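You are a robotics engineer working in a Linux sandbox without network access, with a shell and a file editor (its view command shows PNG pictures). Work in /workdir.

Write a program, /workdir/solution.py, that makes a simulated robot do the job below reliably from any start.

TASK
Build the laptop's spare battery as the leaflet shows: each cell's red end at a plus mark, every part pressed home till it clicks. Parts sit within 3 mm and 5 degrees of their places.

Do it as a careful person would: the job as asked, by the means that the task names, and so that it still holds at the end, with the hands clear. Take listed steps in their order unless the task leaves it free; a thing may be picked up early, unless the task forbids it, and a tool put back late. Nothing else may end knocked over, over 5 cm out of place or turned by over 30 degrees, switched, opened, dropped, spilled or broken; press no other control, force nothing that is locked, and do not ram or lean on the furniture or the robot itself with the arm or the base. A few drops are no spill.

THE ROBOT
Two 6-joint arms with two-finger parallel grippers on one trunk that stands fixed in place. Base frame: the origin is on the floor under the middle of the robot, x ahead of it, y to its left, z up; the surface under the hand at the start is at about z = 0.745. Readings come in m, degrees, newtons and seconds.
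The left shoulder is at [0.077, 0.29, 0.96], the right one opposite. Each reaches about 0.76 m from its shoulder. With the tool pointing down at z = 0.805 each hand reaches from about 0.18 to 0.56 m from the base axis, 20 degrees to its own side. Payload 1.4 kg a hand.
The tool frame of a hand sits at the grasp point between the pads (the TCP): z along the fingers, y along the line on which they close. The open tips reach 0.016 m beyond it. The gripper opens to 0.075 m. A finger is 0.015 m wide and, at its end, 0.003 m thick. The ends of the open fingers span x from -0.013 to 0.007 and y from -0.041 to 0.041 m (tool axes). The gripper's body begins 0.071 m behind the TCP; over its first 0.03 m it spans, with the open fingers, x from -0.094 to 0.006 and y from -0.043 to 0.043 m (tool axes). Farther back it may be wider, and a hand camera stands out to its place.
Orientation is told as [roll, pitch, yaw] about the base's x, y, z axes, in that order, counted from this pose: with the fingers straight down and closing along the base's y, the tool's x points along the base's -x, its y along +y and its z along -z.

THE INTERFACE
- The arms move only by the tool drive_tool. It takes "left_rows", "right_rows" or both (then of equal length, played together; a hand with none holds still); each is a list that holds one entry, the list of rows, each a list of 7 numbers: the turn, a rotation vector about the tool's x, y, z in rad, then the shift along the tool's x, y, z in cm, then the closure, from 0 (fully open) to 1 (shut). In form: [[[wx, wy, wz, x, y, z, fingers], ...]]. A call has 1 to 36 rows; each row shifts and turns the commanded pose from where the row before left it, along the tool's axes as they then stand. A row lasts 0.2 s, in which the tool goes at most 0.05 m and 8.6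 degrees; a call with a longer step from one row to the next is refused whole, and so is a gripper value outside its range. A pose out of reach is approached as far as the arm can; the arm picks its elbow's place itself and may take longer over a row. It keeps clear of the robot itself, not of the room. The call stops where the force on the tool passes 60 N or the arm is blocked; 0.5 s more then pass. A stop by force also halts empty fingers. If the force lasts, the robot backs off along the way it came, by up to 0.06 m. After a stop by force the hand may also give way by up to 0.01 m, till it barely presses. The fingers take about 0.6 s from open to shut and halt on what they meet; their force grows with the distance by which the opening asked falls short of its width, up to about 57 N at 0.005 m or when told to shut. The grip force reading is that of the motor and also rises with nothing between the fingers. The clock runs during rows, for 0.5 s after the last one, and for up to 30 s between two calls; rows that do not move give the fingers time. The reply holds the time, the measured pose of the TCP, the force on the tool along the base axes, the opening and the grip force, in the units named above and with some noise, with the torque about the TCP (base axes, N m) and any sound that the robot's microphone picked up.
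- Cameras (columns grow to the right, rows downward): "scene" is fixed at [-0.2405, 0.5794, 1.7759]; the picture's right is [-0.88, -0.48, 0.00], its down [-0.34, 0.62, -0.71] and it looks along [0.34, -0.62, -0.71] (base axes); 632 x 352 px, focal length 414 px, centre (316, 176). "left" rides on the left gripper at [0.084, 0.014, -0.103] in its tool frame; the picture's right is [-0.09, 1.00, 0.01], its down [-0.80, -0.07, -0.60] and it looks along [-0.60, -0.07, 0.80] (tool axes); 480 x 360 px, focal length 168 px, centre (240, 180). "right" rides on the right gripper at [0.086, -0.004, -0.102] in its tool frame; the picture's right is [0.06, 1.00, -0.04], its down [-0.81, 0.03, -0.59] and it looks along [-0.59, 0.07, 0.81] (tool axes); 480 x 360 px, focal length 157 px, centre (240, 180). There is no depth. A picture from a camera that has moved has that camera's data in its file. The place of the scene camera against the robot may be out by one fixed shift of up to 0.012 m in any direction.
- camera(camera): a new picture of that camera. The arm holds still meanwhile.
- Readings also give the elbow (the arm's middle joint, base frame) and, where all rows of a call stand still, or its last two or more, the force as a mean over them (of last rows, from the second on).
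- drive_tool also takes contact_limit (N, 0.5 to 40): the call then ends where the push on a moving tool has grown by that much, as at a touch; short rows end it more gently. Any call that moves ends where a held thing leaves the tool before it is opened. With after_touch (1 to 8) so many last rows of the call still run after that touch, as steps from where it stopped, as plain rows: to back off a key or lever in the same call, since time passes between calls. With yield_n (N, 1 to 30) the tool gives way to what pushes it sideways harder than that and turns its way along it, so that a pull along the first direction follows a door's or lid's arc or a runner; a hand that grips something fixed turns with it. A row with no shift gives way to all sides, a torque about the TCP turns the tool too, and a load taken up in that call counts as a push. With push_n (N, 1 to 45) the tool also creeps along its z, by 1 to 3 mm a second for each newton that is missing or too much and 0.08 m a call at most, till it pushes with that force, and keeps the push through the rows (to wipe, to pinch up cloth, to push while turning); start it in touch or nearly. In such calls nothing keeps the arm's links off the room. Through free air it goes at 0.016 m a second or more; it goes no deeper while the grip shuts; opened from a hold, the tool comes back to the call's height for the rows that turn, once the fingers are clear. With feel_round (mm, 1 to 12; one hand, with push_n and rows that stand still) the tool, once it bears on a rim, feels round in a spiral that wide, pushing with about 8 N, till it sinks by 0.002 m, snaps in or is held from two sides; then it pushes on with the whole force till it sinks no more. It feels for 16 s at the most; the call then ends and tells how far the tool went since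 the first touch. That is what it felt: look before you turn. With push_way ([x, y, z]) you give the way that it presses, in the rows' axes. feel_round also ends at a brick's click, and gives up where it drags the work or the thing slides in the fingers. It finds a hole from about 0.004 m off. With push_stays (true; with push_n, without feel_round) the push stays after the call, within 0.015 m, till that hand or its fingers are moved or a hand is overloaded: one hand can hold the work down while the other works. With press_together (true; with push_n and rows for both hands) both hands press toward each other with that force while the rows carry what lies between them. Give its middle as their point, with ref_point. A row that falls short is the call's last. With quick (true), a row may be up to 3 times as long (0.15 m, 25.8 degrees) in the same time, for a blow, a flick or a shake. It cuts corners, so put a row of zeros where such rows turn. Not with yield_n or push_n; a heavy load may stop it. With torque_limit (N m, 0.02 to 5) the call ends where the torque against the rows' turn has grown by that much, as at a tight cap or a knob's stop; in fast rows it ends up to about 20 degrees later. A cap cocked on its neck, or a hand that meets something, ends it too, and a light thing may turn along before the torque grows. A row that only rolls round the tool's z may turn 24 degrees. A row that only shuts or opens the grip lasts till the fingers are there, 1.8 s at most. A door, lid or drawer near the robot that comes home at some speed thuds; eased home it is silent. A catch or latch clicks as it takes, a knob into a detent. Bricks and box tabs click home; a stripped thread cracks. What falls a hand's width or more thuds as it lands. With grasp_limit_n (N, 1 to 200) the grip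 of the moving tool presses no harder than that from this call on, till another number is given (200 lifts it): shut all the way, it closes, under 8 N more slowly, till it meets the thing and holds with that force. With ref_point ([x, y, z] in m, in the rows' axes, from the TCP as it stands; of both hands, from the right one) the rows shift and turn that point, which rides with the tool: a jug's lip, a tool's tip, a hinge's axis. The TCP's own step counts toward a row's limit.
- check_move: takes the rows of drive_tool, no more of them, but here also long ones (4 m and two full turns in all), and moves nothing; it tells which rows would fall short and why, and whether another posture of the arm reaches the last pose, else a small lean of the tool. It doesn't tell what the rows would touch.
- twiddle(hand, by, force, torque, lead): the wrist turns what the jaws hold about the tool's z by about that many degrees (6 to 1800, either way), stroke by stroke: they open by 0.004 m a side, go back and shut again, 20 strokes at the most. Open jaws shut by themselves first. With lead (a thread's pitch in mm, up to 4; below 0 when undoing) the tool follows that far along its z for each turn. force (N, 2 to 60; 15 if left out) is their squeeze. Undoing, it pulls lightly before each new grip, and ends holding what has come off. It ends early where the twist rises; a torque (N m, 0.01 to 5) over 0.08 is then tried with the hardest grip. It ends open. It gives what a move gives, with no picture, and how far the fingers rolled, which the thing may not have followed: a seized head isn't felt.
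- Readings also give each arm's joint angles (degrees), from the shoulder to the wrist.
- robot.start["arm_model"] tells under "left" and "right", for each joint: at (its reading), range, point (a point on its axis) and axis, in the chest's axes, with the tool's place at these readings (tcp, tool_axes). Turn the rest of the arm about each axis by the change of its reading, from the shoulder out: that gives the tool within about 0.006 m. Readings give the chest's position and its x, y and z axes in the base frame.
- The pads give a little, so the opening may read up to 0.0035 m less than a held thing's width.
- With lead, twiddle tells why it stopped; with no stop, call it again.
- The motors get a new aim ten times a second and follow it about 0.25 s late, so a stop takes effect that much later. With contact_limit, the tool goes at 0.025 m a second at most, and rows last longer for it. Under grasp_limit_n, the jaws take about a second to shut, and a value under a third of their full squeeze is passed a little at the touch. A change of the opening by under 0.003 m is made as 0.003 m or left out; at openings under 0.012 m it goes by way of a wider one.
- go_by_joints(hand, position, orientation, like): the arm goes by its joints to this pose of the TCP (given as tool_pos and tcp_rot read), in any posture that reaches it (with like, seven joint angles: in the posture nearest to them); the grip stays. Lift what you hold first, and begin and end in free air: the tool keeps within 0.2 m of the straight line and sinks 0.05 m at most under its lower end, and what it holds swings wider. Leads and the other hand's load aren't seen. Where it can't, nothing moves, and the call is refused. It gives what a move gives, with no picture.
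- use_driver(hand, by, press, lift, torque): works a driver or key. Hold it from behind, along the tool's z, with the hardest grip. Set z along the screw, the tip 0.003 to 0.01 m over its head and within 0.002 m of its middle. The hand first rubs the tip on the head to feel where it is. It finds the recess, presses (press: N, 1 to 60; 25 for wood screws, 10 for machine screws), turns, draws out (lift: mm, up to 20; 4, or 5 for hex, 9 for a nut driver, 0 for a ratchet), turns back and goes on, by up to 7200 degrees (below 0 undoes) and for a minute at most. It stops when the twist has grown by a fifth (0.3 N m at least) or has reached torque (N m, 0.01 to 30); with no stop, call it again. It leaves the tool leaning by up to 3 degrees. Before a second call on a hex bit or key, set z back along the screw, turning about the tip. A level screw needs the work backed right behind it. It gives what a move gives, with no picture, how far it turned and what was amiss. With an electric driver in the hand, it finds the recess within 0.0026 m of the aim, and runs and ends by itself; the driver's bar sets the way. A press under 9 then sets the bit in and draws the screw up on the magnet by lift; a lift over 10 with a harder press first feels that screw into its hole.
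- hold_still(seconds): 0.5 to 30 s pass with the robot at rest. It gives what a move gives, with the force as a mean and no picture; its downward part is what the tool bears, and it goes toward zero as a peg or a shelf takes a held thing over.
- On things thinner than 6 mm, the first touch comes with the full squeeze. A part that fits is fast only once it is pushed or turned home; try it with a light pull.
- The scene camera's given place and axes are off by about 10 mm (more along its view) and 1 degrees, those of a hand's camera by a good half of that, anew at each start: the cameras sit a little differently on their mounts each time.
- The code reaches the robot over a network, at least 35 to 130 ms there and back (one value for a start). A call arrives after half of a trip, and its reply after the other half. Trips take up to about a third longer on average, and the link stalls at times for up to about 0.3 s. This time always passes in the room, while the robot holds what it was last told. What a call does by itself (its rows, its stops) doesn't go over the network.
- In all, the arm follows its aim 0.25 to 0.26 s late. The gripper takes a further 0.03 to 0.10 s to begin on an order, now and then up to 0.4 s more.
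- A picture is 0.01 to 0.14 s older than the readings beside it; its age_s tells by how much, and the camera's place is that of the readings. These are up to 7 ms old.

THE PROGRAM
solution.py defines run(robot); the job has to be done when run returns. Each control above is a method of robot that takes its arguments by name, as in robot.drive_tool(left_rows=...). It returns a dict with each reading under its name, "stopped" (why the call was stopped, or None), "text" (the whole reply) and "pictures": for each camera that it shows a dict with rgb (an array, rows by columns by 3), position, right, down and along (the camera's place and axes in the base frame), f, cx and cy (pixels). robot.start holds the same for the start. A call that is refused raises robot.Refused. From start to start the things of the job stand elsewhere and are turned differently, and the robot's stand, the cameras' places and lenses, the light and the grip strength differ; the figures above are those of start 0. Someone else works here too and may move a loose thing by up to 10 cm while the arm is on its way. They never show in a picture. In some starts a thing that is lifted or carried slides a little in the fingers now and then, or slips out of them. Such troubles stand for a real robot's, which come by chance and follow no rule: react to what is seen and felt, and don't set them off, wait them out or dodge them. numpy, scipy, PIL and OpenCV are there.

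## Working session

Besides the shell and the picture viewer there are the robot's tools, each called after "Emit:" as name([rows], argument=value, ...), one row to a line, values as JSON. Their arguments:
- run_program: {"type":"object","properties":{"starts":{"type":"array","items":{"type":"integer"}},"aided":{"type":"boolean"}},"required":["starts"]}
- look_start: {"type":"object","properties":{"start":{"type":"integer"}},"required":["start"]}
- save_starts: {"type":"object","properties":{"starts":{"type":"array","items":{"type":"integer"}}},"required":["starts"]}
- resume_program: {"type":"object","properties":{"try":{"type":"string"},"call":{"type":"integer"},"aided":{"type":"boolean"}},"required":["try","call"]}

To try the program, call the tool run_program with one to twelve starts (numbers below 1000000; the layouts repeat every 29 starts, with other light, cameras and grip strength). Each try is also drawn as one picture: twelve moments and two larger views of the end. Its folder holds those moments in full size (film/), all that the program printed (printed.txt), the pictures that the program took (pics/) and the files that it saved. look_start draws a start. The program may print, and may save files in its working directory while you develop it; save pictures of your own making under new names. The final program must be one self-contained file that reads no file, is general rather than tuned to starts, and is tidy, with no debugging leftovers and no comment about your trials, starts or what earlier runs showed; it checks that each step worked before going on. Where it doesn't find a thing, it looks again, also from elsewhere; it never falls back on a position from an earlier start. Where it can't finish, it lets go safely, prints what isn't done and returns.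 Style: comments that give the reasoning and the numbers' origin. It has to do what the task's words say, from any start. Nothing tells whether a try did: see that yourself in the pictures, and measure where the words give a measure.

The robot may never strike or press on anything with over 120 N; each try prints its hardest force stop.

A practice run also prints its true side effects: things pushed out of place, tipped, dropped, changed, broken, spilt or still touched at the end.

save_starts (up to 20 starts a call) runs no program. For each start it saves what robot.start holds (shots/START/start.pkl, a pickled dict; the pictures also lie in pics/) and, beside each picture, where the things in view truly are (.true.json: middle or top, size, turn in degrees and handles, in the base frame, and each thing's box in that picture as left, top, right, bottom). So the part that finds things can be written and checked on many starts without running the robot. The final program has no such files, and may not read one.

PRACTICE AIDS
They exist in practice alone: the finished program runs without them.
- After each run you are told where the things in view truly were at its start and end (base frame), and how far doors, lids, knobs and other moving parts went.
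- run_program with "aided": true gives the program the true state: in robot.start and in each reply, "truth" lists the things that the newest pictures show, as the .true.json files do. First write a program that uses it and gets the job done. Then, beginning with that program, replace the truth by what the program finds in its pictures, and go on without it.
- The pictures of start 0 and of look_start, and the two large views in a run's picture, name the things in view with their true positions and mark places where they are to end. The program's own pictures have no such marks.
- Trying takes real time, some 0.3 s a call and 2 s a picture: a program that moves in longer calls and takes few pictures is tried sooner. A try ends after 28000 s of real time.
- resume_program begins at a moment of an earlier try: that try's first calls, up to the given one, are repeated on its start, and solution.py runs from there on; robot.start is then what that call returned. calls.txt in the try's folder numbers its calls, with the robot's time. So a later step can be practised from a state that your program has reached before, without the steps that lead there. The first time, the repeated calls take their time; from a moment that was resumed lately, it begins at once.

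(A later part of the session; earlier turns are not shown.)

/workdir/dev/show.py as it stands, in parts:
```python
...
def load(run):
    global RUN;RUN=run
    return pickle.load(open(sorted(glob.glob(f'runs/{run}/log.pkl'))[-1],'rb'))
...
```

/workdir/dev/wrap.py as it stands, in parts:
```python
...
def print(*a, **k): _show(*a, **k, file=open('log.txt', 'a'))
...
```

```bash
cd /workdir && ls runs | tail -12 && sed -n '/===== guard/,$p' runs/040_start0/log.txt | cut -c1-220
```

```text
039_start15
039_start16
039_start17
039_start7
040_start0
040_start1
040_start13
040_start15
040_start16
040_start18
040_start19
040_start4
===== guard board call 502 t 0
PLAN guard board 3.45 9.76 right [0. 1. 0.] 21.09 0 False
 watch 505 guard board 0.93 0.69 [ 0.4  0.3  0.5 -1.2  0.3  0.4]
 watch 508 guard board 0.97 0.64 [ 0.   0.3 -0.1  0.4  0.3  0.4]
  z 8.48
 grip 19.6 20.05 [0.  0.6 0.1 1.4 0.  1.1]
 held 516 0.96 0.96 0.96 0 [-0.1  0.   0.3  0.1  0.1 -0.1]
 held 519 0.88 0.89 0.88 0 [ 0.   0.   0.1 -0.2  0.  -0.1]
 watch 519 shell 0.95 0.87 [ 0.   0.1  0.  -0.7  1.4 -0.5]
 held 522 0.9 0.91 0.9 0 [ 0.  -0.3  0.   0.1  0.   0. ]
 watch 522 shell 0.94 0.87 [ 0.1  0.   0.  -0.3  0.3 -0.5]
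  over [-1.  1.  0.] [ -4.7 -12.    0.1   0.   -2.4  11.8] TRUE [ 1.  -2.  11.7] yaw 0 tilt 11 sh 769 0
  dip 5.43 [ 1.1 -2.7  7.1] [-0.7 -1.   2.8] TRUE [ 2.1 -2.8  6.7] yaw 1 tilt 11 sh 769 0
  drawn [-1.8  2.   4.9] [-1.7 -2.7  3.7] TRUE [-0.5  1.9  4.7] yaw 1 tilt 12 sh 769 0
  low [-2.4  1.7  4.1] [-5.3 -4.7  8.7] TRUE [-1.5  1.8  3.7] yaw 1 tilt 12 sh 769 0
  level [ 0.   0.   0.  -1.9  0.6  1.2] [ 0.  -1.3  5.3] TRUE [-0.4 -0.8  1.7] yaw -1 tilt 2 sh 769 0
  push 12 [-0.9 -1.1 13.1] TRUE [-0.4 -0.8  0.7] yaw -1 tilt 2 sh 769 0
   [546] ['heard: snap']
  push 22 [-0.9 -0.6 24.9] TRUE [-0.4 -0.8  0.7] yaw -1 tilt 1 sh 768 0
 watch 552 shell 0.89 0.88 [ 0.1 -0.1 -1.6 -1.5 -3.3  0. ]
===== connector call 552 t 0
PLAN connector 5.57 20.18 right [ 0. -1.  0.] 32.83 0 True
 watch 556 connector 0.9 0.6 [ 0.1 -0.1  0.   0.4  0.7  0.1]
 watch 559 connector 0.9 0.73 [-0.1  0.1  0.  -0.4 -0.3 -0.4]
  z 6.45
 grip 21.8 22.5 [ 0.   0.   0.2  0.  -0.2 -0.7]
 held 566 0.85 0.85 0.85 0 [ 0.  -0.1  0.  -0.1  0.   0.4]
 identify 582 connector [12.7 10.3  8.8  8.6] [0. 0. 1.] [308.3  58.8 763.5]
 identify 584 connector [26.9 22.4 16.4 15.9] [0. 0. 1.] [308.8  57.5 763.5]
PLAN connector 0.89 3.96 right [ 0. -1.  0.] 1.5 0 False
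 watch 588 connector 1.0 0.59 [-0.1  0.4  0.4 -2.5 -0.1  1.1]
 watch 591 connector 1.0 0.68 [-0.2  0.2  0.   0.   0.4  0.1]
  z 9.31
 grip 21.8 22.5 [ 0.   0.1  0.   0.5 -1.   0.9]
 held 601 0.68 0.68 0.68 0 [-0.1  0.7 -0.1 -0.5  0.   0.1]
 held 604 0.88 0.9 0.9 0 [0.  0.1 0.  0.  0.1 0. ]
 watch 604 shell 0.87 0.72 [-0.1  0.1  0.   2.3 -1.5  0.4]
 held 607 0.98 1.0 0.99 0 [-0.1  0.  -0.1  0.1  0.   0.2]
 watch 607 shell 0.81 0.86 [-0.1  0.   0.   0.3  0.2  0.2]
  over [-1.  1.  0.] [-9.8  2.4 -0.1  3.7 -0.9 13.6] TRUE [ 4.5 -1.  15.5] yaw -1 tilt 10 sh 769 0
  dip 6.54 [ 3.3 -1.5  6.1] [ 1.1 -0.6  2. ] TRUE [ 5.6 -1.8  8.5] yaw -1 tilt 11 sh 769 0
  drawn [-1.   2.3  4.7] [-1.5 -2.1 -0.1] TRUE [2.3 0.7 6.5] yaw -1 tilt 11 sh 769 0
  low [-1.7  2.3  4.3] [-0.9 -1.7  6.2] TRUE [2.3 0.7 6.5] yaw -1 tilt 11 sh 769 0
  level [-0.1  2.8 -0.2 -2.1  0.6  2.8] [ 0.1 -1.8  5.7] TRUE [ 2.4 -0.3  4.5] yaw 0 tilt 3 sh 769 0
  push 12 [ 0.1 -6.3  8.7] TRUE [ 2.5 -1.3  4.5] yaw 0 tilt 3 sh 769 0
  push 22 [ 0.6 -6.  21.4] TRUE [ 1.5 -1.4  1.5] yaw 0 tilt 4 sh 769 5
  push 32 [ 0.7 -6.5 31.7] TRUE [ 1.5 -1.4  1.5] yaw 0 tilt 4 sh 769 5
  push 42 [ 0.4 -6.8 41.1] TRUE [ 1.4 -0.4  0.5] yaw 0 tilt 4 sh 769 5
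  push 12 [-0.3 -5.8 12.8] TRUE [ 1.4 -0.4  1.5] yaw 0 tilt 3 sh 769 4
  push 22 [-0.6 -6.1 22. ] TRUE [ 1.4 -0.4  1.5] yaw 0 tilt 3 sh 769 4
  push 32 [ 0.9 -5.6 31.5] TRUE [1.3 0.6 1.5] yaw 0 tilt 3 sh 769 4
  push 42 [ 0.6 -6.8 40.7] TRUE [ 1.4 -0.4  0.5] yaw 0 tilt 3 sh 769 4
  push 52 [ 0.7 -5.9 53.3] TRUE [ 1.4 -0.4  0.5] yaw 0 tilt 3 sh 769 4
PRESS 1.41 right -0.04 0
 watch 645 shell 0.83 0.85 [  0.    0.    0.4 -10.8   2.9   0.2]
 watch 645 connector 0.99 0.7 [ 2.1  0.   1.5 -7.3  3.1  0.4]
  lies connector [ 2.2  2.5  1.   3.5 -0.7  6.4] TRUE [ 1.4 -0.4  3.5] yaw 0 tilt 4 sh 769 0
TROUBLE 645 the connector lies askew
PLAN connector 2.25 5.8 right [ 0. -1.  0.] 8.87 0 False
 watch 648 connector 1.0 0.39 [ 0.3 -0.2  0.3 -1.2 -0.4 -0.3]
 watch 651 connector 1.0 0.71 [ 0.2 -0.6  0.1  0.3  0.7 -1.2]
  z 20.62
 grip 22.0 22.5 [ 0.1  0.  -0.2 -0.4 -0.1 -0.1]
 watch 659 shell 0.39 0.87 [ 0.  -0.1 -0.1 -8.5 -0.3  0.9]
  push 12 [-0.7 -6.  11.7] TRUE [ 1.4 -0.4  2.5] yaw 1 tilt 4 sh 769 1
  push 22 [ 0.1 -7.2 21.4] TRUE [ 1.4 -0.4  1.5] yaw 1 tilt 4 sh 769 1
   [672] ['heard: snap']
  push 32 [ 1.  -6.3 30.8] TRUE [ 0.1  1.4 -0.5] yaw 1 tilt 1 sh 769 5
 watch 678 shell 0.69 0.86 [ 0.1  0.   0.2 -4.1 -0.9 -0.1]
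===== lid call 678 t 0
PLAN lid 0.5 2.1 right [ 0. -1.  0.] 0.03 0 False
 watch 682 lid 0.64 0.61 [0.  0.1 0.2 0.  0.  0.8]
 watch 685 lid 0.67 0.59 [ 0.   0.2  0.   0.1 -0.3 -0.3]
  z 6.6
 grip 56.5 56.56 [-0.1 -0.3 -0.1 -1.5  0.   1.3]
 held 694 0.78 0.78 0.78 0 [ 0.2 -0.1  0.  -0.1  0.   0.1]
 held 698 0.84 0.84 0.84 0 [ 0.   0.   0.  -0.1  0.  -0.1]
 watch 698 shell 0.79 0.61 [-0.1  0.  -0.1 -1.1  0.4  0. ]
 held 702 0.83 0.84 0.84 0 [0. 0. 0. 0. 0. 0.]
  over [1. 1. 0.] [ 4.  -1.   0.  -3.6 -4.  14.9] TRUE [-64.2  -3.   14.6] yaw 180 tilt 4 sh 769 0
  dip 5.99 [-2.2 -3.  11.3] [0.1 2.  5.2] TRUE [-63.2  -2.8  11.6] yaw 180 tilt 5 sh 769 0
  drawn [-1.2  1.2  8.8] [-3.3  1.5  4.6] TRUE [-63.6   0.1   6.6] yaw 180 tilt 5 sh 769 0
  low [-0.5  1.6  8.4] [-5.3  0.7  7. ] TRUE [-63.6   0.1   6.6] yaw 180 tilt 5 sh 769 0
  level [-0.4  0.1  0.1 -1.4  0.5  7.7] [1.4 0.1 6.2] TRUE [-62.6   0.3   5.6] yaw 181 tilt 4 sh 769 0
 held 724 0.39 0.82 0.82 1 [ 0.  -3.   0.2 -0.2  0.   0. ]
 watch 724 shell 0.79 0.65 [-0.1  0.   0.1  0.9  0.5  0.3]
 held 728 0.86 0.85 0.85 0 [ 0.  -0.4  0.   0.1  0.   0.1]
  over [1. 1. 0.] [ 3.8 -1.2  0.  -3.6 -3.1 15.6] TRUE [-64.1  -4.   14.6] yaw 180 tilt 4 sh 769 0
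  dip 5.99 [-2.7 -3.2 11.2] [0.3 1.1 3.6] TRUE [-63.1  -3.8  11.6] yaw 180 tilt 5 sh 769 0
  drawn [ 3.7  4.6 11.3] [0.2 2.6 5.1] TRUE [-58.    3.   11.6] yaw 180 tilt 4 sh 769 0
  low [ 4.4  4.8 10.6] [-1.  -0.1  6.8] TRUE [-58.    3.   11.6] yaw 180 tilt 4 sh 769 0
  level [-0.2 -0.3  0.3  2.9  3.3  9.9] [1.3 0.5 7.2] TRUE [-58.    3.    9.6] yaw 181 tilt 2 sh 769 0
 held 750 0.81 0.81 0.81 0 [ 0.  -0.6  0.   0.   0.   0. ]
 watch 750 shell 0.79 0.67 [-0.1 -0.1  0.1  0.6  0.6 -0.1]
 held 754 0.85 0.86 0.86 0 [ 0.  -0.4  0.   0.   0.   0.1]
  over [1. 1. 0.] [ 4.  -0.9  0.3 -3.4 -2.9 12. ] TRUE [-64.1  -4.   11.6] yaw 181 tilt 4 sh 769 0
  dip 5.99 [-2.4 -2.4 10.5] [1.5 0.9 5.4] TRUE [-64.1  -4.   10.6] yaw 180 tilt 5 sh 769 0
  drawn [4.  2.3 9. ] [0.  2.7 4.6] TRUE [-56.6   1.1   7.6] yaw 180 tilt 4 sh 769 0
  low [5.5 3.  8.9] [-1.1  2.7  6.5] TRUE [-56.4   0.1   7.6] yaw 180 tilt 5 sh 769 0
  level [-0.3 -0.2  0.3  4.   1.5  7.5] [0.5 1.  6. ] TRUE [-56.6   0.1   6.6] yaw 181 tilt 4 sh 769 1
 held 781 0.49 0.76 0.81 1 [ 0.  -2.4  0.1 -0.2 -0.1  0. ]
 watch 781 shell 0.78 0.65 [0.  0.1 0.  0.9 1.4 0.1]
 held 785 0.81 0.82 0.82 0 [ 0.  -0.4  0.1  0.4  0.1  0.3]
  over [1. 1. 0.] [ 4.1 -1.   0.1 -3.6 -4.1 14.6] TRUE [-63.9  -4.9  13.6] yaw 180 tilt 4 sh 769 0
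  dip 5.99 [-4.2 -2.8 11.1] [-1.9  0.6  3.6] TRUE [-64.4  -2.   11.6] yaw 180 tilt 5 sh 769 0
  drawn [ 2.7  3.6 11. ] [-0.1  3.3  5.4] TRUE [-58.9   3.8  11.6] yaw 179 tilt 4 sh 769 0
  low [ 2.8  3.8 10.9] [0.3 4.7 6.4] TRUE [-58.9   3.8  11.6] yaw 179 tilt 4 sh 769 0
  level [ 0.  -0.1  0.1  2.7  3.4  9.9] [-0.3  0.7  4.8] TRUE [-58.    5.   10.6] yaw 179 tilt 2 sh 769 1
 held 806 0.75 0.75 0.81 0 [-0.1 -0.6 -0.1 -0.1 -0.1 -0.1]
 watch 806 shell 0.67 0.69 [-0.1  0.   0.2  0.4 -0.2 -0.1]
 held 810 0.81 0.81 0.81 0 [ 0.  -0.4  0.1  0.1  0.1  0.2]
  over [1. 1. 0.] [ 3.8 -0.9  0.  -3.1 -4.  14. ] TRUE [-63.1  -2.7  13.6] yaw 179 tilt 4 sh 769 0
  dip 5.99 [-3.3 -3.  11.4] [1.1 1.6 3.7] TRUE [-64.1  -2.8  11.6] yaw 179 tilt 4 sh 769 0
  drawn [ 6.1  5.8 11.4] [-1.6  0.9  4.1] TRUE [-55.9   4.2  11.6] yaw 180 tilt 4 sh 769 0
  low [ 6.4  5.9 10.9] [-1.7 -0.6  6.7] TRUE [-55.9   4.2  11.6] yaw 180 tilt 4 sh 769 0
  level [ 0.2 -0.5  0.5  5.1  4.6 10. ] [1.2 0.4 4.8] TRUE [-55.9   4.2   9.6] yaw 180 tilt 2 sh 769 0
 held 832 0.76 0.75 0.75 0 [-0.1 -0.5 -0.1 -0.1 -0.1 -0.1]
 watch 832 shell 0.68 0.66 [-0.1  0.   0.   0.7  0.5  0. ]
 held 836 0.82 0.83 0.83 0 [ 0.  -0.3  0.1  0.1  0.1  0.2]
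  over [1. 1. 0.] [ 3.9 -1.  -0.1 -3.1 -4.1 13.5] TRUE [-63.   -3.7  13.6] yaw 179 tilt 4 sh 769 0
  dip 5.99 [-2.6 -3.7 11.4] [-0.2  0.8  3.8] TRUE [-63.   -3.7  11.6] yaw 179 tilt 4 sh 769 0
  drawn [ 3.3  3.3 10.5] [-0.8  2.9  4.8] TRUE [-57.7   2.   10.6] yaw 180 tilt 4 sh 769 0
  low [ 3.3  3.3 10.3] [-1.7  1.5  9.2] TRUE [-57.7   2.   10.6] yaw 180 tilt 4 sh 769 0
  level [-0.3  0.2  0.   3.8  4.2  9.8] [1.2 1.5 5. ] TRUE [-56.9   4.1  10.6] yaw 180 tilt 2 sh 769 1
TROUBLE 850 the lid did not go into its pocket
PLAN lid 1.24 2.96 right [ 0. -1.  0.] -10.0 0 False
 watch 867 lid 0.84 0.73 [-0.1  0.4 -0.5 -0.1 -2.  -0.6]
 watch 870 lid 0.84 0.67 [-0.1  0.  -0.1 -0.1 -0.1 -0.4]
  z 7.71
 grip 56.7 56.56 [ 0.3  0.  -0.1  0.4 -0.3  0. ]
 held 878 0.81 0.8 0.81 0 [-0.2  0.1  0.1 -0.9  0.   0.4]
 held 882 0.78 0.78 0.77 0 [-0.2  0.   0.   0.   0.   0. ]
 watch 882 shell 0.79 0.64 [ 0.  -0.1 -0.1  1.4  1.5 -0.1]
 held 886 0.82 0.82 0.83 0 [-0.1  0.   0.   0.   0.   0. ]
  over [1. 1. 0.] [ 4.  -0.9  0.  -3.6 -3.3 13.8] TRUE [-63.1  -2.7  13.6] yaw 179 tilt 4 sh 769 0
  dip 5.99 [-3.4 -2.4  9.2] [-0.3  1.9  5.5] TRUE [-63.3  -1.7   7.6] yaw 179 tilt 5 sh 769 0
  drawn [0.  1.2 9.1] [-2.   2.9  5. ] TRUE [-60.5   0.6   6.6] yaw 180 tilt 5 sh 769 0
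  low [0.6 1.5 8.4] [-5.9 -0.2  6.6] TRUE [-60.5   0.6   6.6] yaw 180 tilt 5 sh 769 0
  level [-0.1  0.2  0.3 -0.3  0.7  7.7] [-0.6 -0.1  4.9] TRUE [-60.5   0.6   5.6] yaw 180 tilt 4 sh 769 1
 held 908 0.35 0.75 0.79 1 [ 0.  -2.6 -0.4 -0.9 -0.1 -0.5]
 watch 908 shell 0.77 0.84 [-0.2  0.   0.2  0.2 -0.2  0. ]
 held 912 0.8 0.79 0.79 0 [ 0.2 -0.7  0.2  0.4  0.1  0.3]
  over [ 1. -1.  0.] [-3.9 -0.9  0.  -2.3  4.2 13.4] TRUE [-61.9   3.5  12.6] yaw 180 tilt 5 sh 769 0
  dip 5.99 [-4.7  5.9 11.5] [1.4 0.6 4.1] TRUE [-64.4   7.2  11.6] yaw 180 tilt 4 sh 769 1
  drawn [ 3.  -2.9 11. ] [0.9 0.4 4. ] TRUE [-59.3  -2.3  11.6] yaw 181 tilt 4 sh 769 1
  low [ 2.5 -1.3  9.9] [3.6 0.6 9.4] TRUE [-58.4  -1.1  10.6] yaw 181 tilt 4 sh 769 4
  level [-0.1  0.3 -0.6  1.7 -1.9  7.4] [-0.5 -0.8  5.3] TRUE [-58.5  -0.1   5.6] yaw 180 tilt 4 sh 769 0
 held 941 0.36 0.65 0.81 2 [ 0.4 -3.9  0.2  0.9  0.1  0.5]
 watch 941 shell 0.74 0.49 [-0.1  0.   0.   1.1 -1.3  0.1]
 held 945 0.8 0.81 0.81 0 [ 0.1  0.  -0.1  0.  -0.1  0. ]
  over [1. 1. 0.] [ 3.8 -1.   0.3 -3.8 -4.  14.9] TRUE [-63.9  -4.8  14.6] yaw 180 tilt 4 sh 769 0
  dip 5.99 [-3.8 -2.8 10.8] [-0.1  1.4  4.4] TRUE [-64.1  -2.8  10.6] yaw 179 tilt 4 sh 769 0
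  drawn [ 1.3  3.5 10.6] [-3.1  0.7  3.7] TRUE [-59.7   1.7  10.6] yaw 180 tilt 4 sh 769 0
  low [ 1.9  3.9 10.3] [-1.4  0.6  6.5] TRUE [-59.7   1.7  10.6] yaw 180 tilt 4 sh 769 0
  level [-0.2 -0.2  0.6  1.6  3.2  8.7] [-0.5  0.1  5.3] TRUE [-59.7   1.7   7.6] yaw 180 tilt 3 sh 769 1
 held 968 0.29 0.39 0.75 2 [ 0.1 -7.   0.1  0.1  0.  -0.8]
 watch 968 shell 0.76 0.81 [-0.1  0.   0.   0.6  0.8 -0.2]
 held 972 0.72 0.76 0.74 0 [-0.3  0.2  0.1 -0.2  0.  -0.1]
  over [ 1. -1.  0.] [-4.2 -1.4  0.1 -2.9  2.3 11.2] TRUE [-60.    2.7  10.6] yaw 180 tilt 5 sh 769 3
  dip 5.99 [-2.6  3.9 10.3] [-2.4 -2.1  4.7] TRUE [-60.9   2.5  10.6] yaw 180 tilt 5 sh 769 4
  drawn [-0.6  1.3 12.4] [-0.1  0.3  3.5] TRUE [-59.5  -0.3  14.6] yaw 181 tilt 3 sh 769 3
  low [1.  0.1 9.2] [2.5 1.  7.2] TRUE [-59.7   0.7   9.6] yaw 181 tilt 4 sh 769 3
  level [ 0.2  0.3 -0.3 -0.4 -0.6  7.9] [-0.7 -1.3  4.6] TRUE [-59.5  -0.3   5.6] yaw 180 tilt 4 sh 769 0
 held 1002 0.33 0.53 0.7 2 [ 0.4 -4.   0.   0.5  0.1  0.2]
 watch 1002 shell 0.72 0.6 [ 0.1  0.  -0.7  0.9 -0.3 -0.7]
 held 1006 0.75 0.75 0.75 0 [-0.1  0.   0.1 -0.1 -0.1  0. ]
  over [1. 1. 0.] [ 4.  -0.9 -0.1 -3.3 -4.4 14.7] TRUE [-62.   -4.7  13.6] yaw 180 tilt 4 sh 769 0
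  dip 5.99 [-3.  -4.5 11.2] [-1.2 -1.5  5. ] TRUE [-62.   -4.7  10.6] yaw 180 tilt 4 sh 769 0
  drawn [ 0.1  3.3 11.8] [-0.8  4.1  4.6] TRUE [-59.7   0.7  10.6] yaw 180 tilt 3 sh 769 0
  low [ 1.1  4.2 11.1] [-2.7  2.3  6.6] TRUE [-60.7   0.6  10.6] yaw 181 tilt 4 sh 769 0
  level [-0.1  0.   0.6  0.5  3.2 10.3] [0.6 1.  4.7] TRUE [-59.8   1.7   8.6] yaw 181 tilt 3 sh 769 1
 held 1030 0.37 0.71 0.71 1 [-0.1 -2.   0.   0.2  0.   0.2]
 watch 1030 shell 0.72 0.85 [0.1 0.1 0.3 0.2 1.2 0.1]
 held 1034 0.71 0.72 0.73 0 [ 0.  -0.2  0.   0.   0.  -0.1]
  over [ 1. -1.  0.] [-4.1 -0.9  0.2 -2.8  3.5 13.9] TRUE [-62.1   3.4  12.6] yaw 180 tilt 5 sh 769 0
  dip 5.99 [-2.7  5.5 11. ] [-0.9 -1.3  5.2] TRUE [-62.2   4.4  10.6] yaw 180 tilt 4 sh 769 4
  drawn [ 0.3  0.4 10.6] [2.  1.1 3.8] TRUE [-61.5  -0.6   9.6] yaw 181 tilt 3 sh 769 2
  low [ 2.3 -0.9  9.9] [2.  0.9 6.3] TRUE [-59.7   0.7   9.6] yaw 181 tilt 4 sh 769 3
  level [ 0.1  0.  -0.2  1.7 -1.4  8.5] [1.4 0.8 4.7] TRUE [-59.5  -0.3   5.6] yaw 180 tilt 4 sh 769 0
TROUBLE 1051 the lid did not go into its pocket
PLAN lid 0.81 3.19 left [0. 1. 0.] 0.0 0 False
 watch 1070 lid 0.79 0.83 [ 0.   0.  -0.3  2.1 -1.9  0.2]
 watch 1073 lid 0.81 0.81 [ 0.   0.   0.1 -0.2 -0.1 -0.6]
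  z 8.31
 grip 56.5 56.56 [ 0.   0.   0.1 -1.1 -0.4  0.5]
 held 1083 0.8 0.8 0.8 0 [ 0.2 -0.3  0.1  1.1  0.   0.4]
 held 1087 0.81 0.81 0.81 0 [0.1 0.  0.  0.  0.  0. ]
 watch 1087 shell 0.77 0.84 [ 0.   0.1  0.1  2.1 -1.2  0.6]
 held 1091 0.81 0.81 0.81 0 [0.1 0.  0.  0.  0.  0. ]
  over [1. 1. 0.] [ 4.3 -1.3  0.  -2.8 -3.  13. ] TRUE [-66.3  -2.3  13.6] yaw 180 tilt 3 sh 769 0
  dip 5.99 [-3.  -3.3 12.3] [ 1.3 -0.5  4.3] TRUE [-66.1  -4.2  13.6] yaw 180 tilt 2 sh 769 0
  drawn [ 5.5  5.6 12.1] [-4.1  5.8  3.1] TRUE [-57.1   4.1  12.6] yaw 181 tilt 3 sh 769 0
  low [ 6.   5.7 11.5] [-1.5  1.2  7. ] TRUE [-57.1   4.1  12.6] yaw 181 tilt 3 sh 769 0
  level [ 0.4 -0.3 -0.6  9.5  5.4 11.7] [-1.2  1.9  4.8] TRUE [-56.6   7.2  14.6] yaw 180 tilt 1 sh 769 1
 held 1120 0.8 0.8 0.8 0 [0.1 0.  0.  0.  0.  0. ]
 watch 1120 shell 0.83 0.9 [-0.3  0.   0.1  0.6 -0.3 -0.5]
 held 1124 0.56 0.7 0.76 0 [-0.1 -0.1  0.2  0.  -0.1 -0.1]
  over [ 1. -1.  0.] [-4.2 -1.2 -0.1 -2.8  2.7 14.2] TRUE [-66.9   1.7   8.6] yaw 181 tilt 7 sh 769 0
  dip 5.99 [-4.3  3.7 11. ] [-0.5  0.9  2.7] TRUE [-67.7   0.6   7.6] yaw 181 tilt 7 sh 769 0
  drawn [ 5.5  0.2 10.2] [0.8 0.4 4.4] TRUE [-61.5  -0.6   6.6] yaw 180 tilt 6 sh 769 2
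  low [ 5.2 -1.   9.6] [1.3 3.  4.7] TRUE [-60.7   0.6   7.6] yaw 180 tilt 6 sh 769 1
  level [-0.6 -0.5 -0.3  5.7 -1.7  8.9] [-0.7  1.5  5.1] TRUE [-60.5  -0.4   6.6] yaw 180 tilt 4 sh 769 2
 held 1154 0.59 0.72 0.75 0 [-0.1 -0.1  0.   0.   0.  -0.1]
 watch 1154 shell 0.79 0.83 [0.1 0.1 0.1 2.1 0.4 0.4]
 held 1158 0.59 0.72 0.78 0 [ 0.  -0.1  0.   0.   0.  -0.1]
  over [1. 1. 0.] [ 3.8 -1.   0.1 -3.2 -4.1 13.7] TRUE [-65.2  -3.1  10.6] yaw 180 tilt 5 sh 769 0
  dip 5.99 [-3.3 -1.1  9.3] [ 0.9 -2.2  6.7] TRUE [-65.5  -1.1   6.6] yaw 180 tilt 5 sh 769 0
  drawn [-1.3 -0.1  9.9] [-1.4  4.5  5.8] TRUE [-65.6  -0.1   8.6] yaw 180 tilt 3 sh 769 0
  low [-0.9  0.4  9.6] [-0.6  2.4  7.7] TRUE [-64.6   0.    7.6] yaw 180 tilt 4 sh 769 0
  level [-0.4 -0.5  0.2  5.1  0.2  8.2] [ 2.5 -0.6  6.3] TRUE [-60.7   0.6   5.6] yaw 181 tilt 4 sh 769 2
 held 1180 0.56 0.7 0.76 0 [ 0.   0.  -0.1  0.   0.   0. ]
 watch 1180 shell 0.82 0.89 [-0.2  0.   0.   0.  -0.4 -0.2]
 held 1184 0.55 0.69 0.78 0 [0. 0. 0. 0. 0. 0.]
  over [ 1. -1.  0.] [-3.9 -0.9  0.  -3.6  4.4 13.3] TRUE [-66.7   1.9   7.6] yaw 180 tilt 7 sh 769 0
  dip 5.99 [-3.8  4.  10.8] [-1.3  2.2  3.1] TRUE [-67.7   0.6   7.6] yaw 180 tilt 7 sh 769 0
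  drawn [ 4.3  0.3 10.6] [ 6.9 -1.5  4.4] TRUE [-62.5   0.4   7.6] yaw 180 tilt 6 sh 769 1
  low [ 4.5 -0.4  9.6] [ 5.  -0.5  5.9] TRUE [-61.5   0.5   6.6] yaw 180 tilt 6 sh 769 1
  level [ 0.   0.   0.2  4.5 -2.6  8.9] [0.3 1.5 4. ] TRUE [-61.4  -0.5   6.6] yaw 180 tilt 4 sh 769 2
 held 1213 0.59 0.71 0.77 0 [ 0.   0.   0.   0.   0.  -0.1]
 watch 1213 shell 0.79 0.85 [0.1 0.  0.6 0.4 0.3 0.7]
 held 1217 0.57 0.67 0.79 0 [ 0.   0.   0.   0.   0.  -0.1]
  over [1. 1. 0.] [ 4.1 -1.   0.1 -3.4 -3.1 12.1] TRUE [-65.2  -2.    8.6] yaw 180 tilt 5 sh 769 0
  dip 5.99 [-2.9 -2.6  9. ] [ 1.4 -2.   5. ] TRUE [-65.2  -2.    6.6] yaw 179 tilt 5 sh 769 0
  drawn [ 4.4 -0.3  8.5] [-1.  -0.6  5.3] TRUE [-59.4  -0.2   6.6] yaw 180 tilt 4 sh 769 0
  low [4.2 0.4 8. ] [-1.6  1.7  6.2] TRUE [-59.5   0.8   6.6] yaw 180 tilt 4 sh 769 0
  level [-0.3 -0.3  0.3  4.9  0.4  7.6] [-1.3  1.4  4.3] TRUE [-59.5   0.8   6.6] yaw 180 tilt 4 sh 769 2
 held 1244 0.57 0.71 0.78 0 [ 0.  -0.1  0.   0.   0.  -0.1]
 watch 1244 shell 0.83 0.89 [-0.2  0.  -0.1 -0.4 -0.6 -0.5]
 held 1248 0.56 0.77 0.76 1 [ 0.3 -2.5 -0.5  0.2  0.  -0.9]
  over [ 1. -1.  0.] [-4.9  0.3  0.  -9.  -0.8  9.7] TRUE [-73.2  -2.9  11.6] yaw 180 tilt 6 sh 769 5
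  dip 5.99 [-8.8 -0.7  9.5] [ 0.5  1.1 15.3] TRUE [-73.2  -2.9  11.6] yaw 181 tilt 7 sh 769 5
  drawn [-4.1 -2.4  9. ] [ 4.9  1.5 14.3] TRUE [-73.1  -2.7  11.6] yaw 180 tilt 6 sh 769 4
  low [-3.3 -3.1  8.7] [ 5.8  3.  15.6] TRUE [-73.1  -2.7  11.6] yaw 180 tilt 5 sh 769 4
  level [ 0.3  0.9  0.5 -5.7 -9.3  8.7] [0.2 0.8 5.6] TRUE [-73.   -3.7   9.6] yaw 180 tilt 3 sh 769 2
TROUBLE 1269 the lid did not go into its pocket
PLAN lid 1.2 3.99 left [0. 1. 0.] -10.0 0 False
 watch 1286 lid 0.81 0.8 [ 0.  -0.1 -0.2  1.  -2.1  0.3]
 watch 1289 lid 0.76 0.74 [ 0.   0.   0.   0.   0.  -0.5]
  z 8.46
 grip 56.5 56.56 [ 0.1  0.  -0.2  0.7  1.1  0.4]
 held 1297 0.77 0.77 0.77 0 [ 0.4  0.1  0.2 -0.4  0.  -0.1]
 held 1301 0.75 0.75 0.75 0 [0.2 0.  0.  0.  0.  0. ]
 watch 1301 shell 0.76 0.89 [ 0.1 -0.1  1.3  1.1 -2.5 -0.3]
 held 1305 0.79 0.8 0.8 0 [0.1 0.  0.  0.  0.  0. ]
  over [1. 1. 0.] [ 3.7 -0.9  0.1 -3.2 -4.3 12.5] TRUE [-66.9  -4.   13.6] yaw 181 tilt 2 sh 769 0
  dip 5.99 [-2.1 -3.7 10.1] [-1.   1.8  1.6] TRUE [-66.1  -2.9   9.6] yaw 180 tilt 3 sh 769 0
  drawn [ 1.3  3.9 10.5] [0.  1.2 5.3] TRUE [-61.7   3.6  10.6] yaw 180 tilt 3 sh 769 0
  low [ 1.6  3.8 10.4] [-0.4  1.6  7.6] TRUE [-61.7   3.6  10.6] yaw 180 tilt 3 sh 769 0
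  level [ 0.2  0.2 -0.3  4.4  3.  10.3] [ 1.7 -0.3  4.9] TRUE [-60.9   5.7  11.6] yaw 180 tilt 2 sh 769 2
 held 1330 0.74 0.75 0.76 0 [ 0.1 -0.7 -0.2 -0.1  0.  -0.2]
 watch 1330 shell 0.8 0.9 [-0.1 -0.2  0.3 -0.8  0.2 -0.3]
 held 1334 0.78 0.77 0.77 0 [ 0.  -0.4  0.   0.1  0.   0. ]
  over [ 1. -1.  0.] [-4.  -1.3 -0.2 -3.6  3.  14.3] TRUE [-67.7   2.9  13.6] yaw 181 tilt 7 sh 769 0
  dip 5.99 [-2.7  6.1 10.2] [ 2.9 -3.1  5.1] TRUE [-66.8   4.    9.6] yaw 181 tilt 6 sh 769 4
  drawn [11.9 -2.7  9.4] [-1.2  2.1  1.3] TRUE [-52.2  -0.5   9.6] yaw 180 tilt 6 sh 769 4
  low [11.1 -2.7  8. ] [-0.2 -0.1  5.4] TRUE [-52.2  -0.5   7.6] yaw 180 tilt 6 sh 769 5
  level [ 0.  -0.4 -0.2 11.7 -1.8  7.5] [0.3 0.6 4.2] TRUE [-52.2   0.4   7.6] yaw 179 tilt 4 sh 768 3
 held 1357 0.45 0.75 0.76 1 [ 0.1 -2.4 -0.4  0.1  0.  -0.3]
 watch 1357 shell 0.71 0.83 [-0.8  0.4  0.1  1.6  0.5 -0.2]
 held 1361 0.8 0.79 0.77 0 [ 0.  -0.2  0.   0.   0.   0.1]
  over [1. 1. 0.] [ 4.  -0.9  0.2 -3.1 -3.3 13.5] TRUE [-65.1  -1.7  14.6] yaw 180 tilt 1 sh 768 5
  dip 5.99 [-2.4 -3.3 11.5] [ 0.4 -0.7  3.5] TRUE [-64.1  -1.6  12.6] yaw 180 tilt 1 sh 768 4
  drawn [ 4.3  4.6 11.3] [-2.1  1.8  4.2] TRUE [-57.7   5.   12.6] yaw 180 tilt 1 sh 768 4
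  low [ 4.8  4.4 10.8] [ 1.  -0.5  7.1] TRUE [-57.7   5.   12.6] yaw 180 tilt 1 sh 768 4
  level [-0.7 -0.3 -0.4  7.   4.2 10.5] [0.9 0.9 4. ] TRUE [-57.7   6.   12.6] yaw 180 tilt 4 sh 768 4
 held 1385 0.75 0.74 0.74 0 [ 0.  -0.3  0.   0.   0.   0.1]
 watch 1385 shell 0.77 0.89 [-1.   0.1  0.1  0.5 -0.5 -0.3]
 held 1389 0.75 0.76 0.75 0 [-0.1 -0.2  0.   0.   0.   0. ]
  over [ 1. -1.  0.] [-3.9 -1.3 -0.2 -2.9  3.7 15.5] TRUE [-65.6   4.3  15.6] yaw 180 tilt 8 sh 768 4
  dip 5.99 [-3.8  5.1 11.9] [ 0.4 -0.2  3.4] TRUE [-65.6   4.3  12.6] yaw 180 tilt 8 sh 768 5
  drawn [ 9.1 -2.4 11. ] [-0.5  2.1  2.8] TRUE [-53.2   0.4  11.6] yaw 180 tilt 7 sh 768 4
  low [ 9.5 -2.5 10.2] [ 2.5 -2.6  3.6] TRUE [-53.2   0.4   9.6] yaw 180 tilt 8 sh 768 5
  level [-0.1 -0.3 -0.1  9.  -0.9  9.3] [1.  0.4 3.7] TRUE [-53.2   0.4   9.6] yaw 180 tilt 5 sh 768 4
 held 1411 0.56 0.74 0.75 1 [ 0.2 -2.  -0.2  0.1  0.  -0.3]
 watch 1411 shell 0.75 0.81 [-0.6  0.1  0.3 -0.8  1.2  0.5]
 held 1415 0.78 0.79 0.79 0 [-0.1 -0.3  0.   0.1  0.   0.2]
  over [1. 1. 0.] [ 3.9 -0.9  0.1 -3.2 -3.1 13.1] TRUE [-66.1  -1.8  14.6] yaw 180 tilt 1 sh 768 4
  dip 5.99 [-2.7 -3.  11.3] [1.  0.1 3.5] TRUE [-66.1  -1.8  12.6] yaw 180 tilt 1 sh 768 4
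  drawn [ 7.1  3.3 11.9] [0.  1.2 3.2] TRUE [-56.7   5.1  13.6] yaw 180 tilt 1 sh 768 4
  low [ 6.7  4.1 11.1] [-0.2  0.1  6.3] TRUE [-56.7   6.1  12.6] yaw 180 tilt 1 sh 768 4
  level [-0.2 -0.5  0.2  8.   4.9 11.7] [ 0.5 -0.2  4.6] TRUE [-56.6   4.1  13.6] yaw 181 tilt 5 sh 768 4
 held 1440 0.74 0.74 0.74 0 [ 0.  -0.2  0.   0.   0.   0. ]
 watch 1440 shell 0.81 0.89 [-0.6  0.   0.   0.1 -1.1 -0.2]
 held 1444 0.74 0.73 0.74 0 [-0.1 -0.1  0.   0.   0.   0. ]
  over [ 1. -1.  0.] [-4.  -1.1 -0.1 -2.5  3.5 15.3] TRUE [-66.3   0.2  14.6] yaw 180 tilt 9 sh 768 4
  dip 5.99 [-2.9  3.4 12.9] [-4.3  4.8  3.8] TRUE [-66.3   0.2  12.6] yaw 181 tilt 9 sh 768 4
  drawn [ 7.7 -1.8 12.7] [ 3.9 -0.8  4.7] TRUE [-57.   -3.   12.6] yaw 180 tilt 8 sh 768 4
  low [ 7.4 -3.4 11.5] [0.  2.3 7.2] TRUE [-57.   -3.   12.6] yaw 180 tilt 8 sh 768 4
  level [-0.7  0.3 -0.2  8.5 -4.5 11.5] [-0.3  1.3  4.2] TRUE [-57.   -3.   12.6] yaw 180 tilt 6 sh 768 4
TROUBLE 1461 the lid did not go into its pocket
Stopped: the lid did not go into its pocket.  Not fitted: lid
cpu 115 call 1476 t 1771
```

```bash
cd /workdir && cat dev/t.py; python3 - <<'E'
import pickle,numpy as np
L=pickle.load(open('runs/040_start0/log.pkl','rb'))
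n=-1
for name,k,r in L:
    if r is None: continue
    n+=1
    if n in (502,552,678,698):
        print(n,name)
        for t in r.get('truth',[]):
            print('  ',t['name'],t.get('centre'),t.get('yaw'),t.get('tilt'))
E
grep -n "snap\|pop\|=====\|TROUBLE" runs/040_start0/log.txt | head -40; RAW=1 python3 -m dev.show 040_start0 678,698 2
```

```text
"""python3 -m dev.t RUN from to word : truth of things whose name has the word"""
from dev.show import *
C=calls(load(sys.argv[1]))
for n in range(int(sys.argv[2]),min(len(C),int(sys.argv[3])+1)):
    e=C[n];r=e[2];s=list(e[1])[0][:-5] if e[0]=='drive_tool' else None
    print(n,s and (s[0],(np.array(r[s+'_tool_pos'])*1e3).round().astype(int).tolist(),round(r[s+'_grip_width']*1e3,1),r[s+'_contact_force'][2]),r.get('heard') or '',*[(t['name'].split()[-1][:4],[round(x*1e3) for x in t['centre']],round(t['yaw']),t['tilt']) for t in r.get('truth',[]) if any(w in t['name'] for w in sys.argv[4].split(','))])
502 camera
   battery cell [0.419, -0.077, 0.772] -96.0 0
   battery cell [0.402, -0.003, 0.772] -97.0 5
   battery cell [0.427, -0.006, 0.772] -97.0 45
   battery cell [0.393, -0.074, 0.772] -96.0 35
   battery cell [0.41, 0.067, 0.772] -96.0 15
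   battery cell [0.435, 0.064, 0.772] -97.0 9
   guard board [0.375, -0.304, 0.764] 49.0 0
   battery connector [0.265, -0.253, 0.763] 104.0 90
   battery lid [0.447, -0.357, 0.765] -84.0 0
   battery shell [0.412, -0.024, 0.769] -97.0 0
   teal battery work board [0.375, -0.024, 0.753] -94.0 0
   battery leaflet [0.715, -0.085, 0.878] -85.0 0
   water bottle [0.0, 0.734, 0.957] 36.0 0
552 camera
   battery cell [0.414, -0.075, 0.772] -98.0 0
   battery cell [0.399, -0.001, 0.772] -99.0 6
   battery cell [0.424, -0.005, 0.772] -98.0 45
   battery cell [0.389, -0.071, 0.772] -98.0 35
   battery cell [0.409, 0.069, 0.772] -98.0 14
   battery cell [0.435, 0.065, 0.772] -98.0 9
   guard board [0.395, -0.119, 0.774] -99.0 0
   battery connector [0.265, -0.253, 0.763] 104.0 90
   battery lid [0.447, -0.357, 0.765] -84.0 0
   battery shell [0.409, -0.022, 0.769] -98.0 0
   teal battery work board [0.375, -0.024, 0.753] -94.0 0
   battery leaflet [0.715, -0.085, 0.878] -85.0 0
678 camera
   battery cell [0.419, -0.062, 0.772] -97.0 0
   battery cell [0.403, 0.012, 0.772] -98.0 7
   battery cell [0.428, 0.008, 0.772] -98.0 45
   battery cell [0.393, -0.058, 0.772] -97.0 35
   battery cell [0.413, 0.082, 0.772] -97.0 13
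   battery cell [0.438, 0.079, 0.772] -98.0 9
   guard board [0.4, -0.106, 0.774] -98.0 0
   battery connector [0.397, -0.126, 0.773] -98.0 5
   battery lid [0.447, -0.356, 0.765] -84.0 0
   teal battery work board [0.375, -0.023, 0.753] -94.0 0
   battery shell [0.413, -0.009, 0.769] -98.0 0
   battery leaflet [0.715, -0.085, 0.878] -85.0 0
698 camera
   battery cell [0.419, -0.062, 0.772] -97.0 0
   battery cell [0.403, 0.012, 0.772] -98.0 8
   battery cell [0.428, 0.009, 0.772] -98.0 45
   battery cell [0.393, -0.058, 0.772] -97.0 35
   battery cell [0.413, 0.082, 0.772] -97.0 13
   battery cell [0.438, 0.079, 0.772] -98.0 9
   guard board [0.4, -0.106, 0.774] -98.0 0
   battery connector [0.397, -0.126, 0.773] -98.0 5
   battery lid [0.341, 0.067, 0.811] 82.0 4
   teal battery work board [0.375, -0.023, 0.753] -94.0 0
   battery shell [0.413, -0.009, 0.769] -98.0 0
   battery leaflet [0.715, -0.085, 0.878] -85.0 0
136:===== cell call 74 t 0
158:   [141] ['heard: snap', 'stopped in row 4 (left hand): the force on the tool passed its limit at 60 N (the readings are from after the stop); the commanded pose is now the measured one']
160:TROUBLE 142 stopped in row 4 (left hand): the force on the tool passed its limit at 60 N (the readings are from after the stop); the commanded pose is now the measured one
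162:===== cell call 144 t 0
184:   [204] ['heard: snap']
187:===== cell call 209 t 0
209:   [274] ['heard: snap']
212:===== cell call 279 t 0
233:   [341] ['heard: snap']
236:===== cell call 346 t 0
257:   [406] ['heard: snap']
260:===== cell call 411 t 0
269:TROUBLE 429 stopped in row 9 (left hand): the held thing left the tool; the commanded pose is now the measured one
294:   [497] ['heard: snap']
297:===== guard board call 502 t 0
314:   [546] ['heard: snap']
317:===== connector call 552 t 0
354:TROUBLE 645 the connector lies askew
363:   [672] ['heard: snap']
366:===== lid call 678 t 0
421:TROUBLE 850 the lid did not go into its pocket
476:TROUBLE 1051 the lid did not go into its pocket
531:TROUBLE 1269 the lid did not go into its pocket
586:TROUBLE 1461 the lid did not go into its pocket
```

View /workdir/v/a.png

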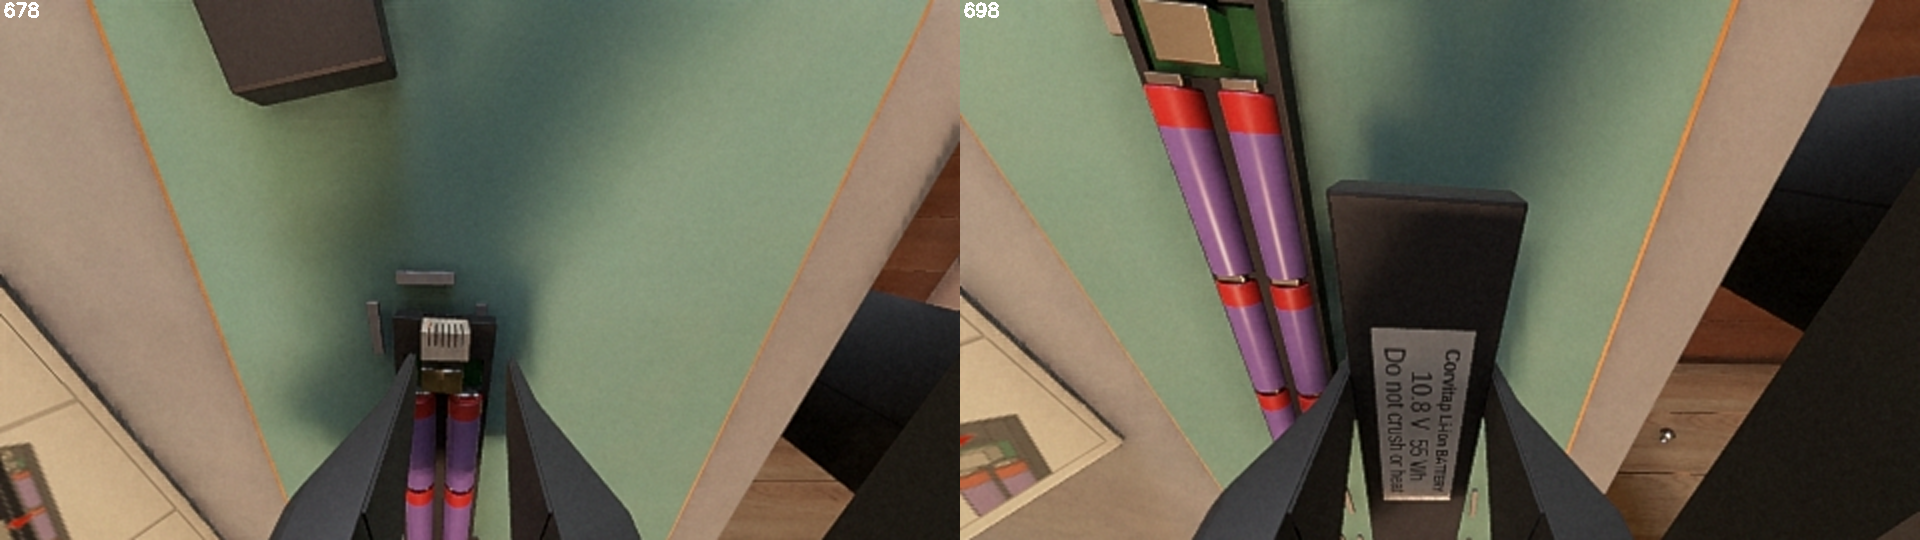

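```bash
cd /workdir && grep -n " lid " runs/040_start0/log.txt | head -24 | cut -c1-150; for r in 040_start1 040_start13 040_start16 040_start18; do echo $r; grep "census.* lid " runs/$r/log.txt | awk '$4>.55 && $5>.5' | cut -c1-100; done
```

```text
94: census 54 lid 1.0 0.84 [ 456.4 -342.8  761.4]
95: census 54 lid 0.82 0.31 [ 457.3 -341.3  759.1]
96: census 54 lid 0.74 0.81 [ 448.1 -282.1  761.1]
97: census 54 lid 0.67 0.05 [ 449.5 -289.1  760.1]
98: census 54 lid 0.37 0.51 [ 399.1 -335.5  759.5]
99: census 54 lid 0.32 0.23 [ 401.4 -350.7  759.3]
100: census 54 lid 0.31 -0.11 [428.5  34.1 762.5]
101: census 54 lid 0.35 -0.13 [428.4  33.8 761. ]
102: census 56 lid 1.0 0.9 [ 455.8 -342.7  761.2]
103: census 56 lid 0.79 0.18 [ 456.  -342.3  760.4]
104: census 56 lid 0.93 0.87 [ 447.7 -282.3  760.1]
105: census 56 lid 0.75 0.26 [ 448.  -283.8  759.7]
106: census 56 lid 0.5 0.23 [ 330.7 -488.6  761. ]
107: census 56 lid 0.47 -0.03 [ 340.2 -489.5  760.2]
108: census 56 lid 0.56 0.17 [ 214.9 -483.6  762.2]
109: census 56 lid 0.49 -0.06 [ 202.6 -481.3  765.2]
110: census 58 lid 1.0 0.9 [ 456.2 -342.6  761.8]
111: census 58 lid 0.78 0.2 [ 456.1 -342.4  761.8]
112: census 58 lid 0.76 0.84 [ 448.  -281.8  761.1]
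113: census 58 lid 0.65 0.22 [ 449.5 -292.4  760.9]
114: census 58 lid 0.17 0.05 [372.3  28.2 764.6]
115: census 58 lid 0.17 -0.11 [376.4  25.  764.1]
116: census 58 lid 0.22 0.28 [ 395.2 -179.   762.5]
117: census 58 lid 0.32 -0.01 [ 399.7 -177.9  768.9]
040_start1
 census 62 lid 1.0 0.89 [ 489.9 -270.1  753.1]
 census 64 lid 0.99 0.9 [ 489.5 -271.4  752.7]
 census 64 lid 0.77 0.86 [ 476.6 -326.   753.7]
 census 66 lid 1.0 0.92 [ 489.5 -270.   753. ]
 census 66 lid 0.75 0.82 [ 476.9 -324.7  753. ]
 census 68 lid 1.0 0.9 [ 490.2 -269.5  754. ]
 census 68 lid 0.75 0.78 [ 478.4 -324.2  753. ]
040_start13
 census 58 lid 0.81 0.91 [ 463.4 -327.4  747.6]
 census 58 lid 0.68 0.86 [ 505.6 -286.9  748.5]
 census 60 lid 0.92 0.87 [ 462.7 -328.1  747.4]
 census 62 lid 0.95 0.89 [ 462.6 -326.6  747.7]
040_start16
 census 60 lid 0.68 0.84 [ 462.8 -357.7  754. ]
 census 62 lid 1.0 0.88 [ 415.4 -388.6  754.7]
 census 62 lid 0.89 0.74 [ 462.7 -357.6  753.4]
 census 64 lid 1.0 0.88 [ 416.2 -387.1  754.4]
 census 64 lid 0.77 0.81 [ 463.2 -355.6  754.1]
 census 66 lid 1.0 0.88 [ 417.9 -388.2  754. ]
040_start18
 census 52 lid 0.78 0.92 [ 403.  -231.4  760.6]
 census 54 lid 0.76 0.94 [ 402.1 -230.2  762.1]
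 census 54 lid 0.58 0.84 [ 349.8 -253.7  763.1]
 census 56 lid 0.85 0.93 [ 402.1 -230.9  762.3]
 census 58 lid 0.94 0.93 [ 401.1 -230.   763.3]
 census 58 lid 0.85 0.89 [ 349.9 -253.   760.5]
```

```bash
cd /workdir && sed -n '118,135p' runs/040_start0/log.txt | cut -c1-150; python3 -m dev.show 040_start0 54,56,58,60 1
```

```text
 census 60 lid 0.86 0.84 [ 447.5 -281.1  762.3]
 census 60 lid 0.8 0.21 [ 449.4 -294.6  762.2]
 census 60 lid 0.36 0.05 [428.8 -88.4 764.9]
 census 60 lid 0.41 -0.08 [425.7 -95.6 757.8]
 census 60 lid 0.11 0.22 [450.2  36.  763.1]
 census 60 lid 0.21 -0.01 [452.4  40.6 771.1]
 census 60 lid 0.71 0.19 [405.8 -12.1 764.3]
 census 60 lid 0.71 0.14 [405.7 -16.7 764.2]
 sight 54 lid 0.74 0.8
 sight 56 lid 0.93 0.87
 sight 58 lid 0.76 0.84
 sight 60 lid 0.86 0.84
right [-0.1  0.  -0.2  2.9 -4.8  5.7  1.3 -0.4  0.  -1.8 -1.5  2.2  1.4 -0.1  7.4  9.8  4.3 -0.1] 102.27 755.03 759.62
plus [10.5 12.8 12.   9.3 12.3 13.2]
 identify 65 guard board [16.8  9.2  8.6  8.3] [0. 0. 1.] [ 381.3 -291.7  762.7]
 identify 68 guard board [34.1 18.1 16.6 16.4] [0. 0. 1.] [ 381.8 -292.1  763. ]
 identify 72 connector [16.6 13.6 10.6  9.9] [1. 0. 0.] [ 271.1 -244.   761.6]
 identify 74 connector [33.4 26.1 21.2 19.3] [1. 0. 0.] [ 271.  -243.7  761.7]
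```

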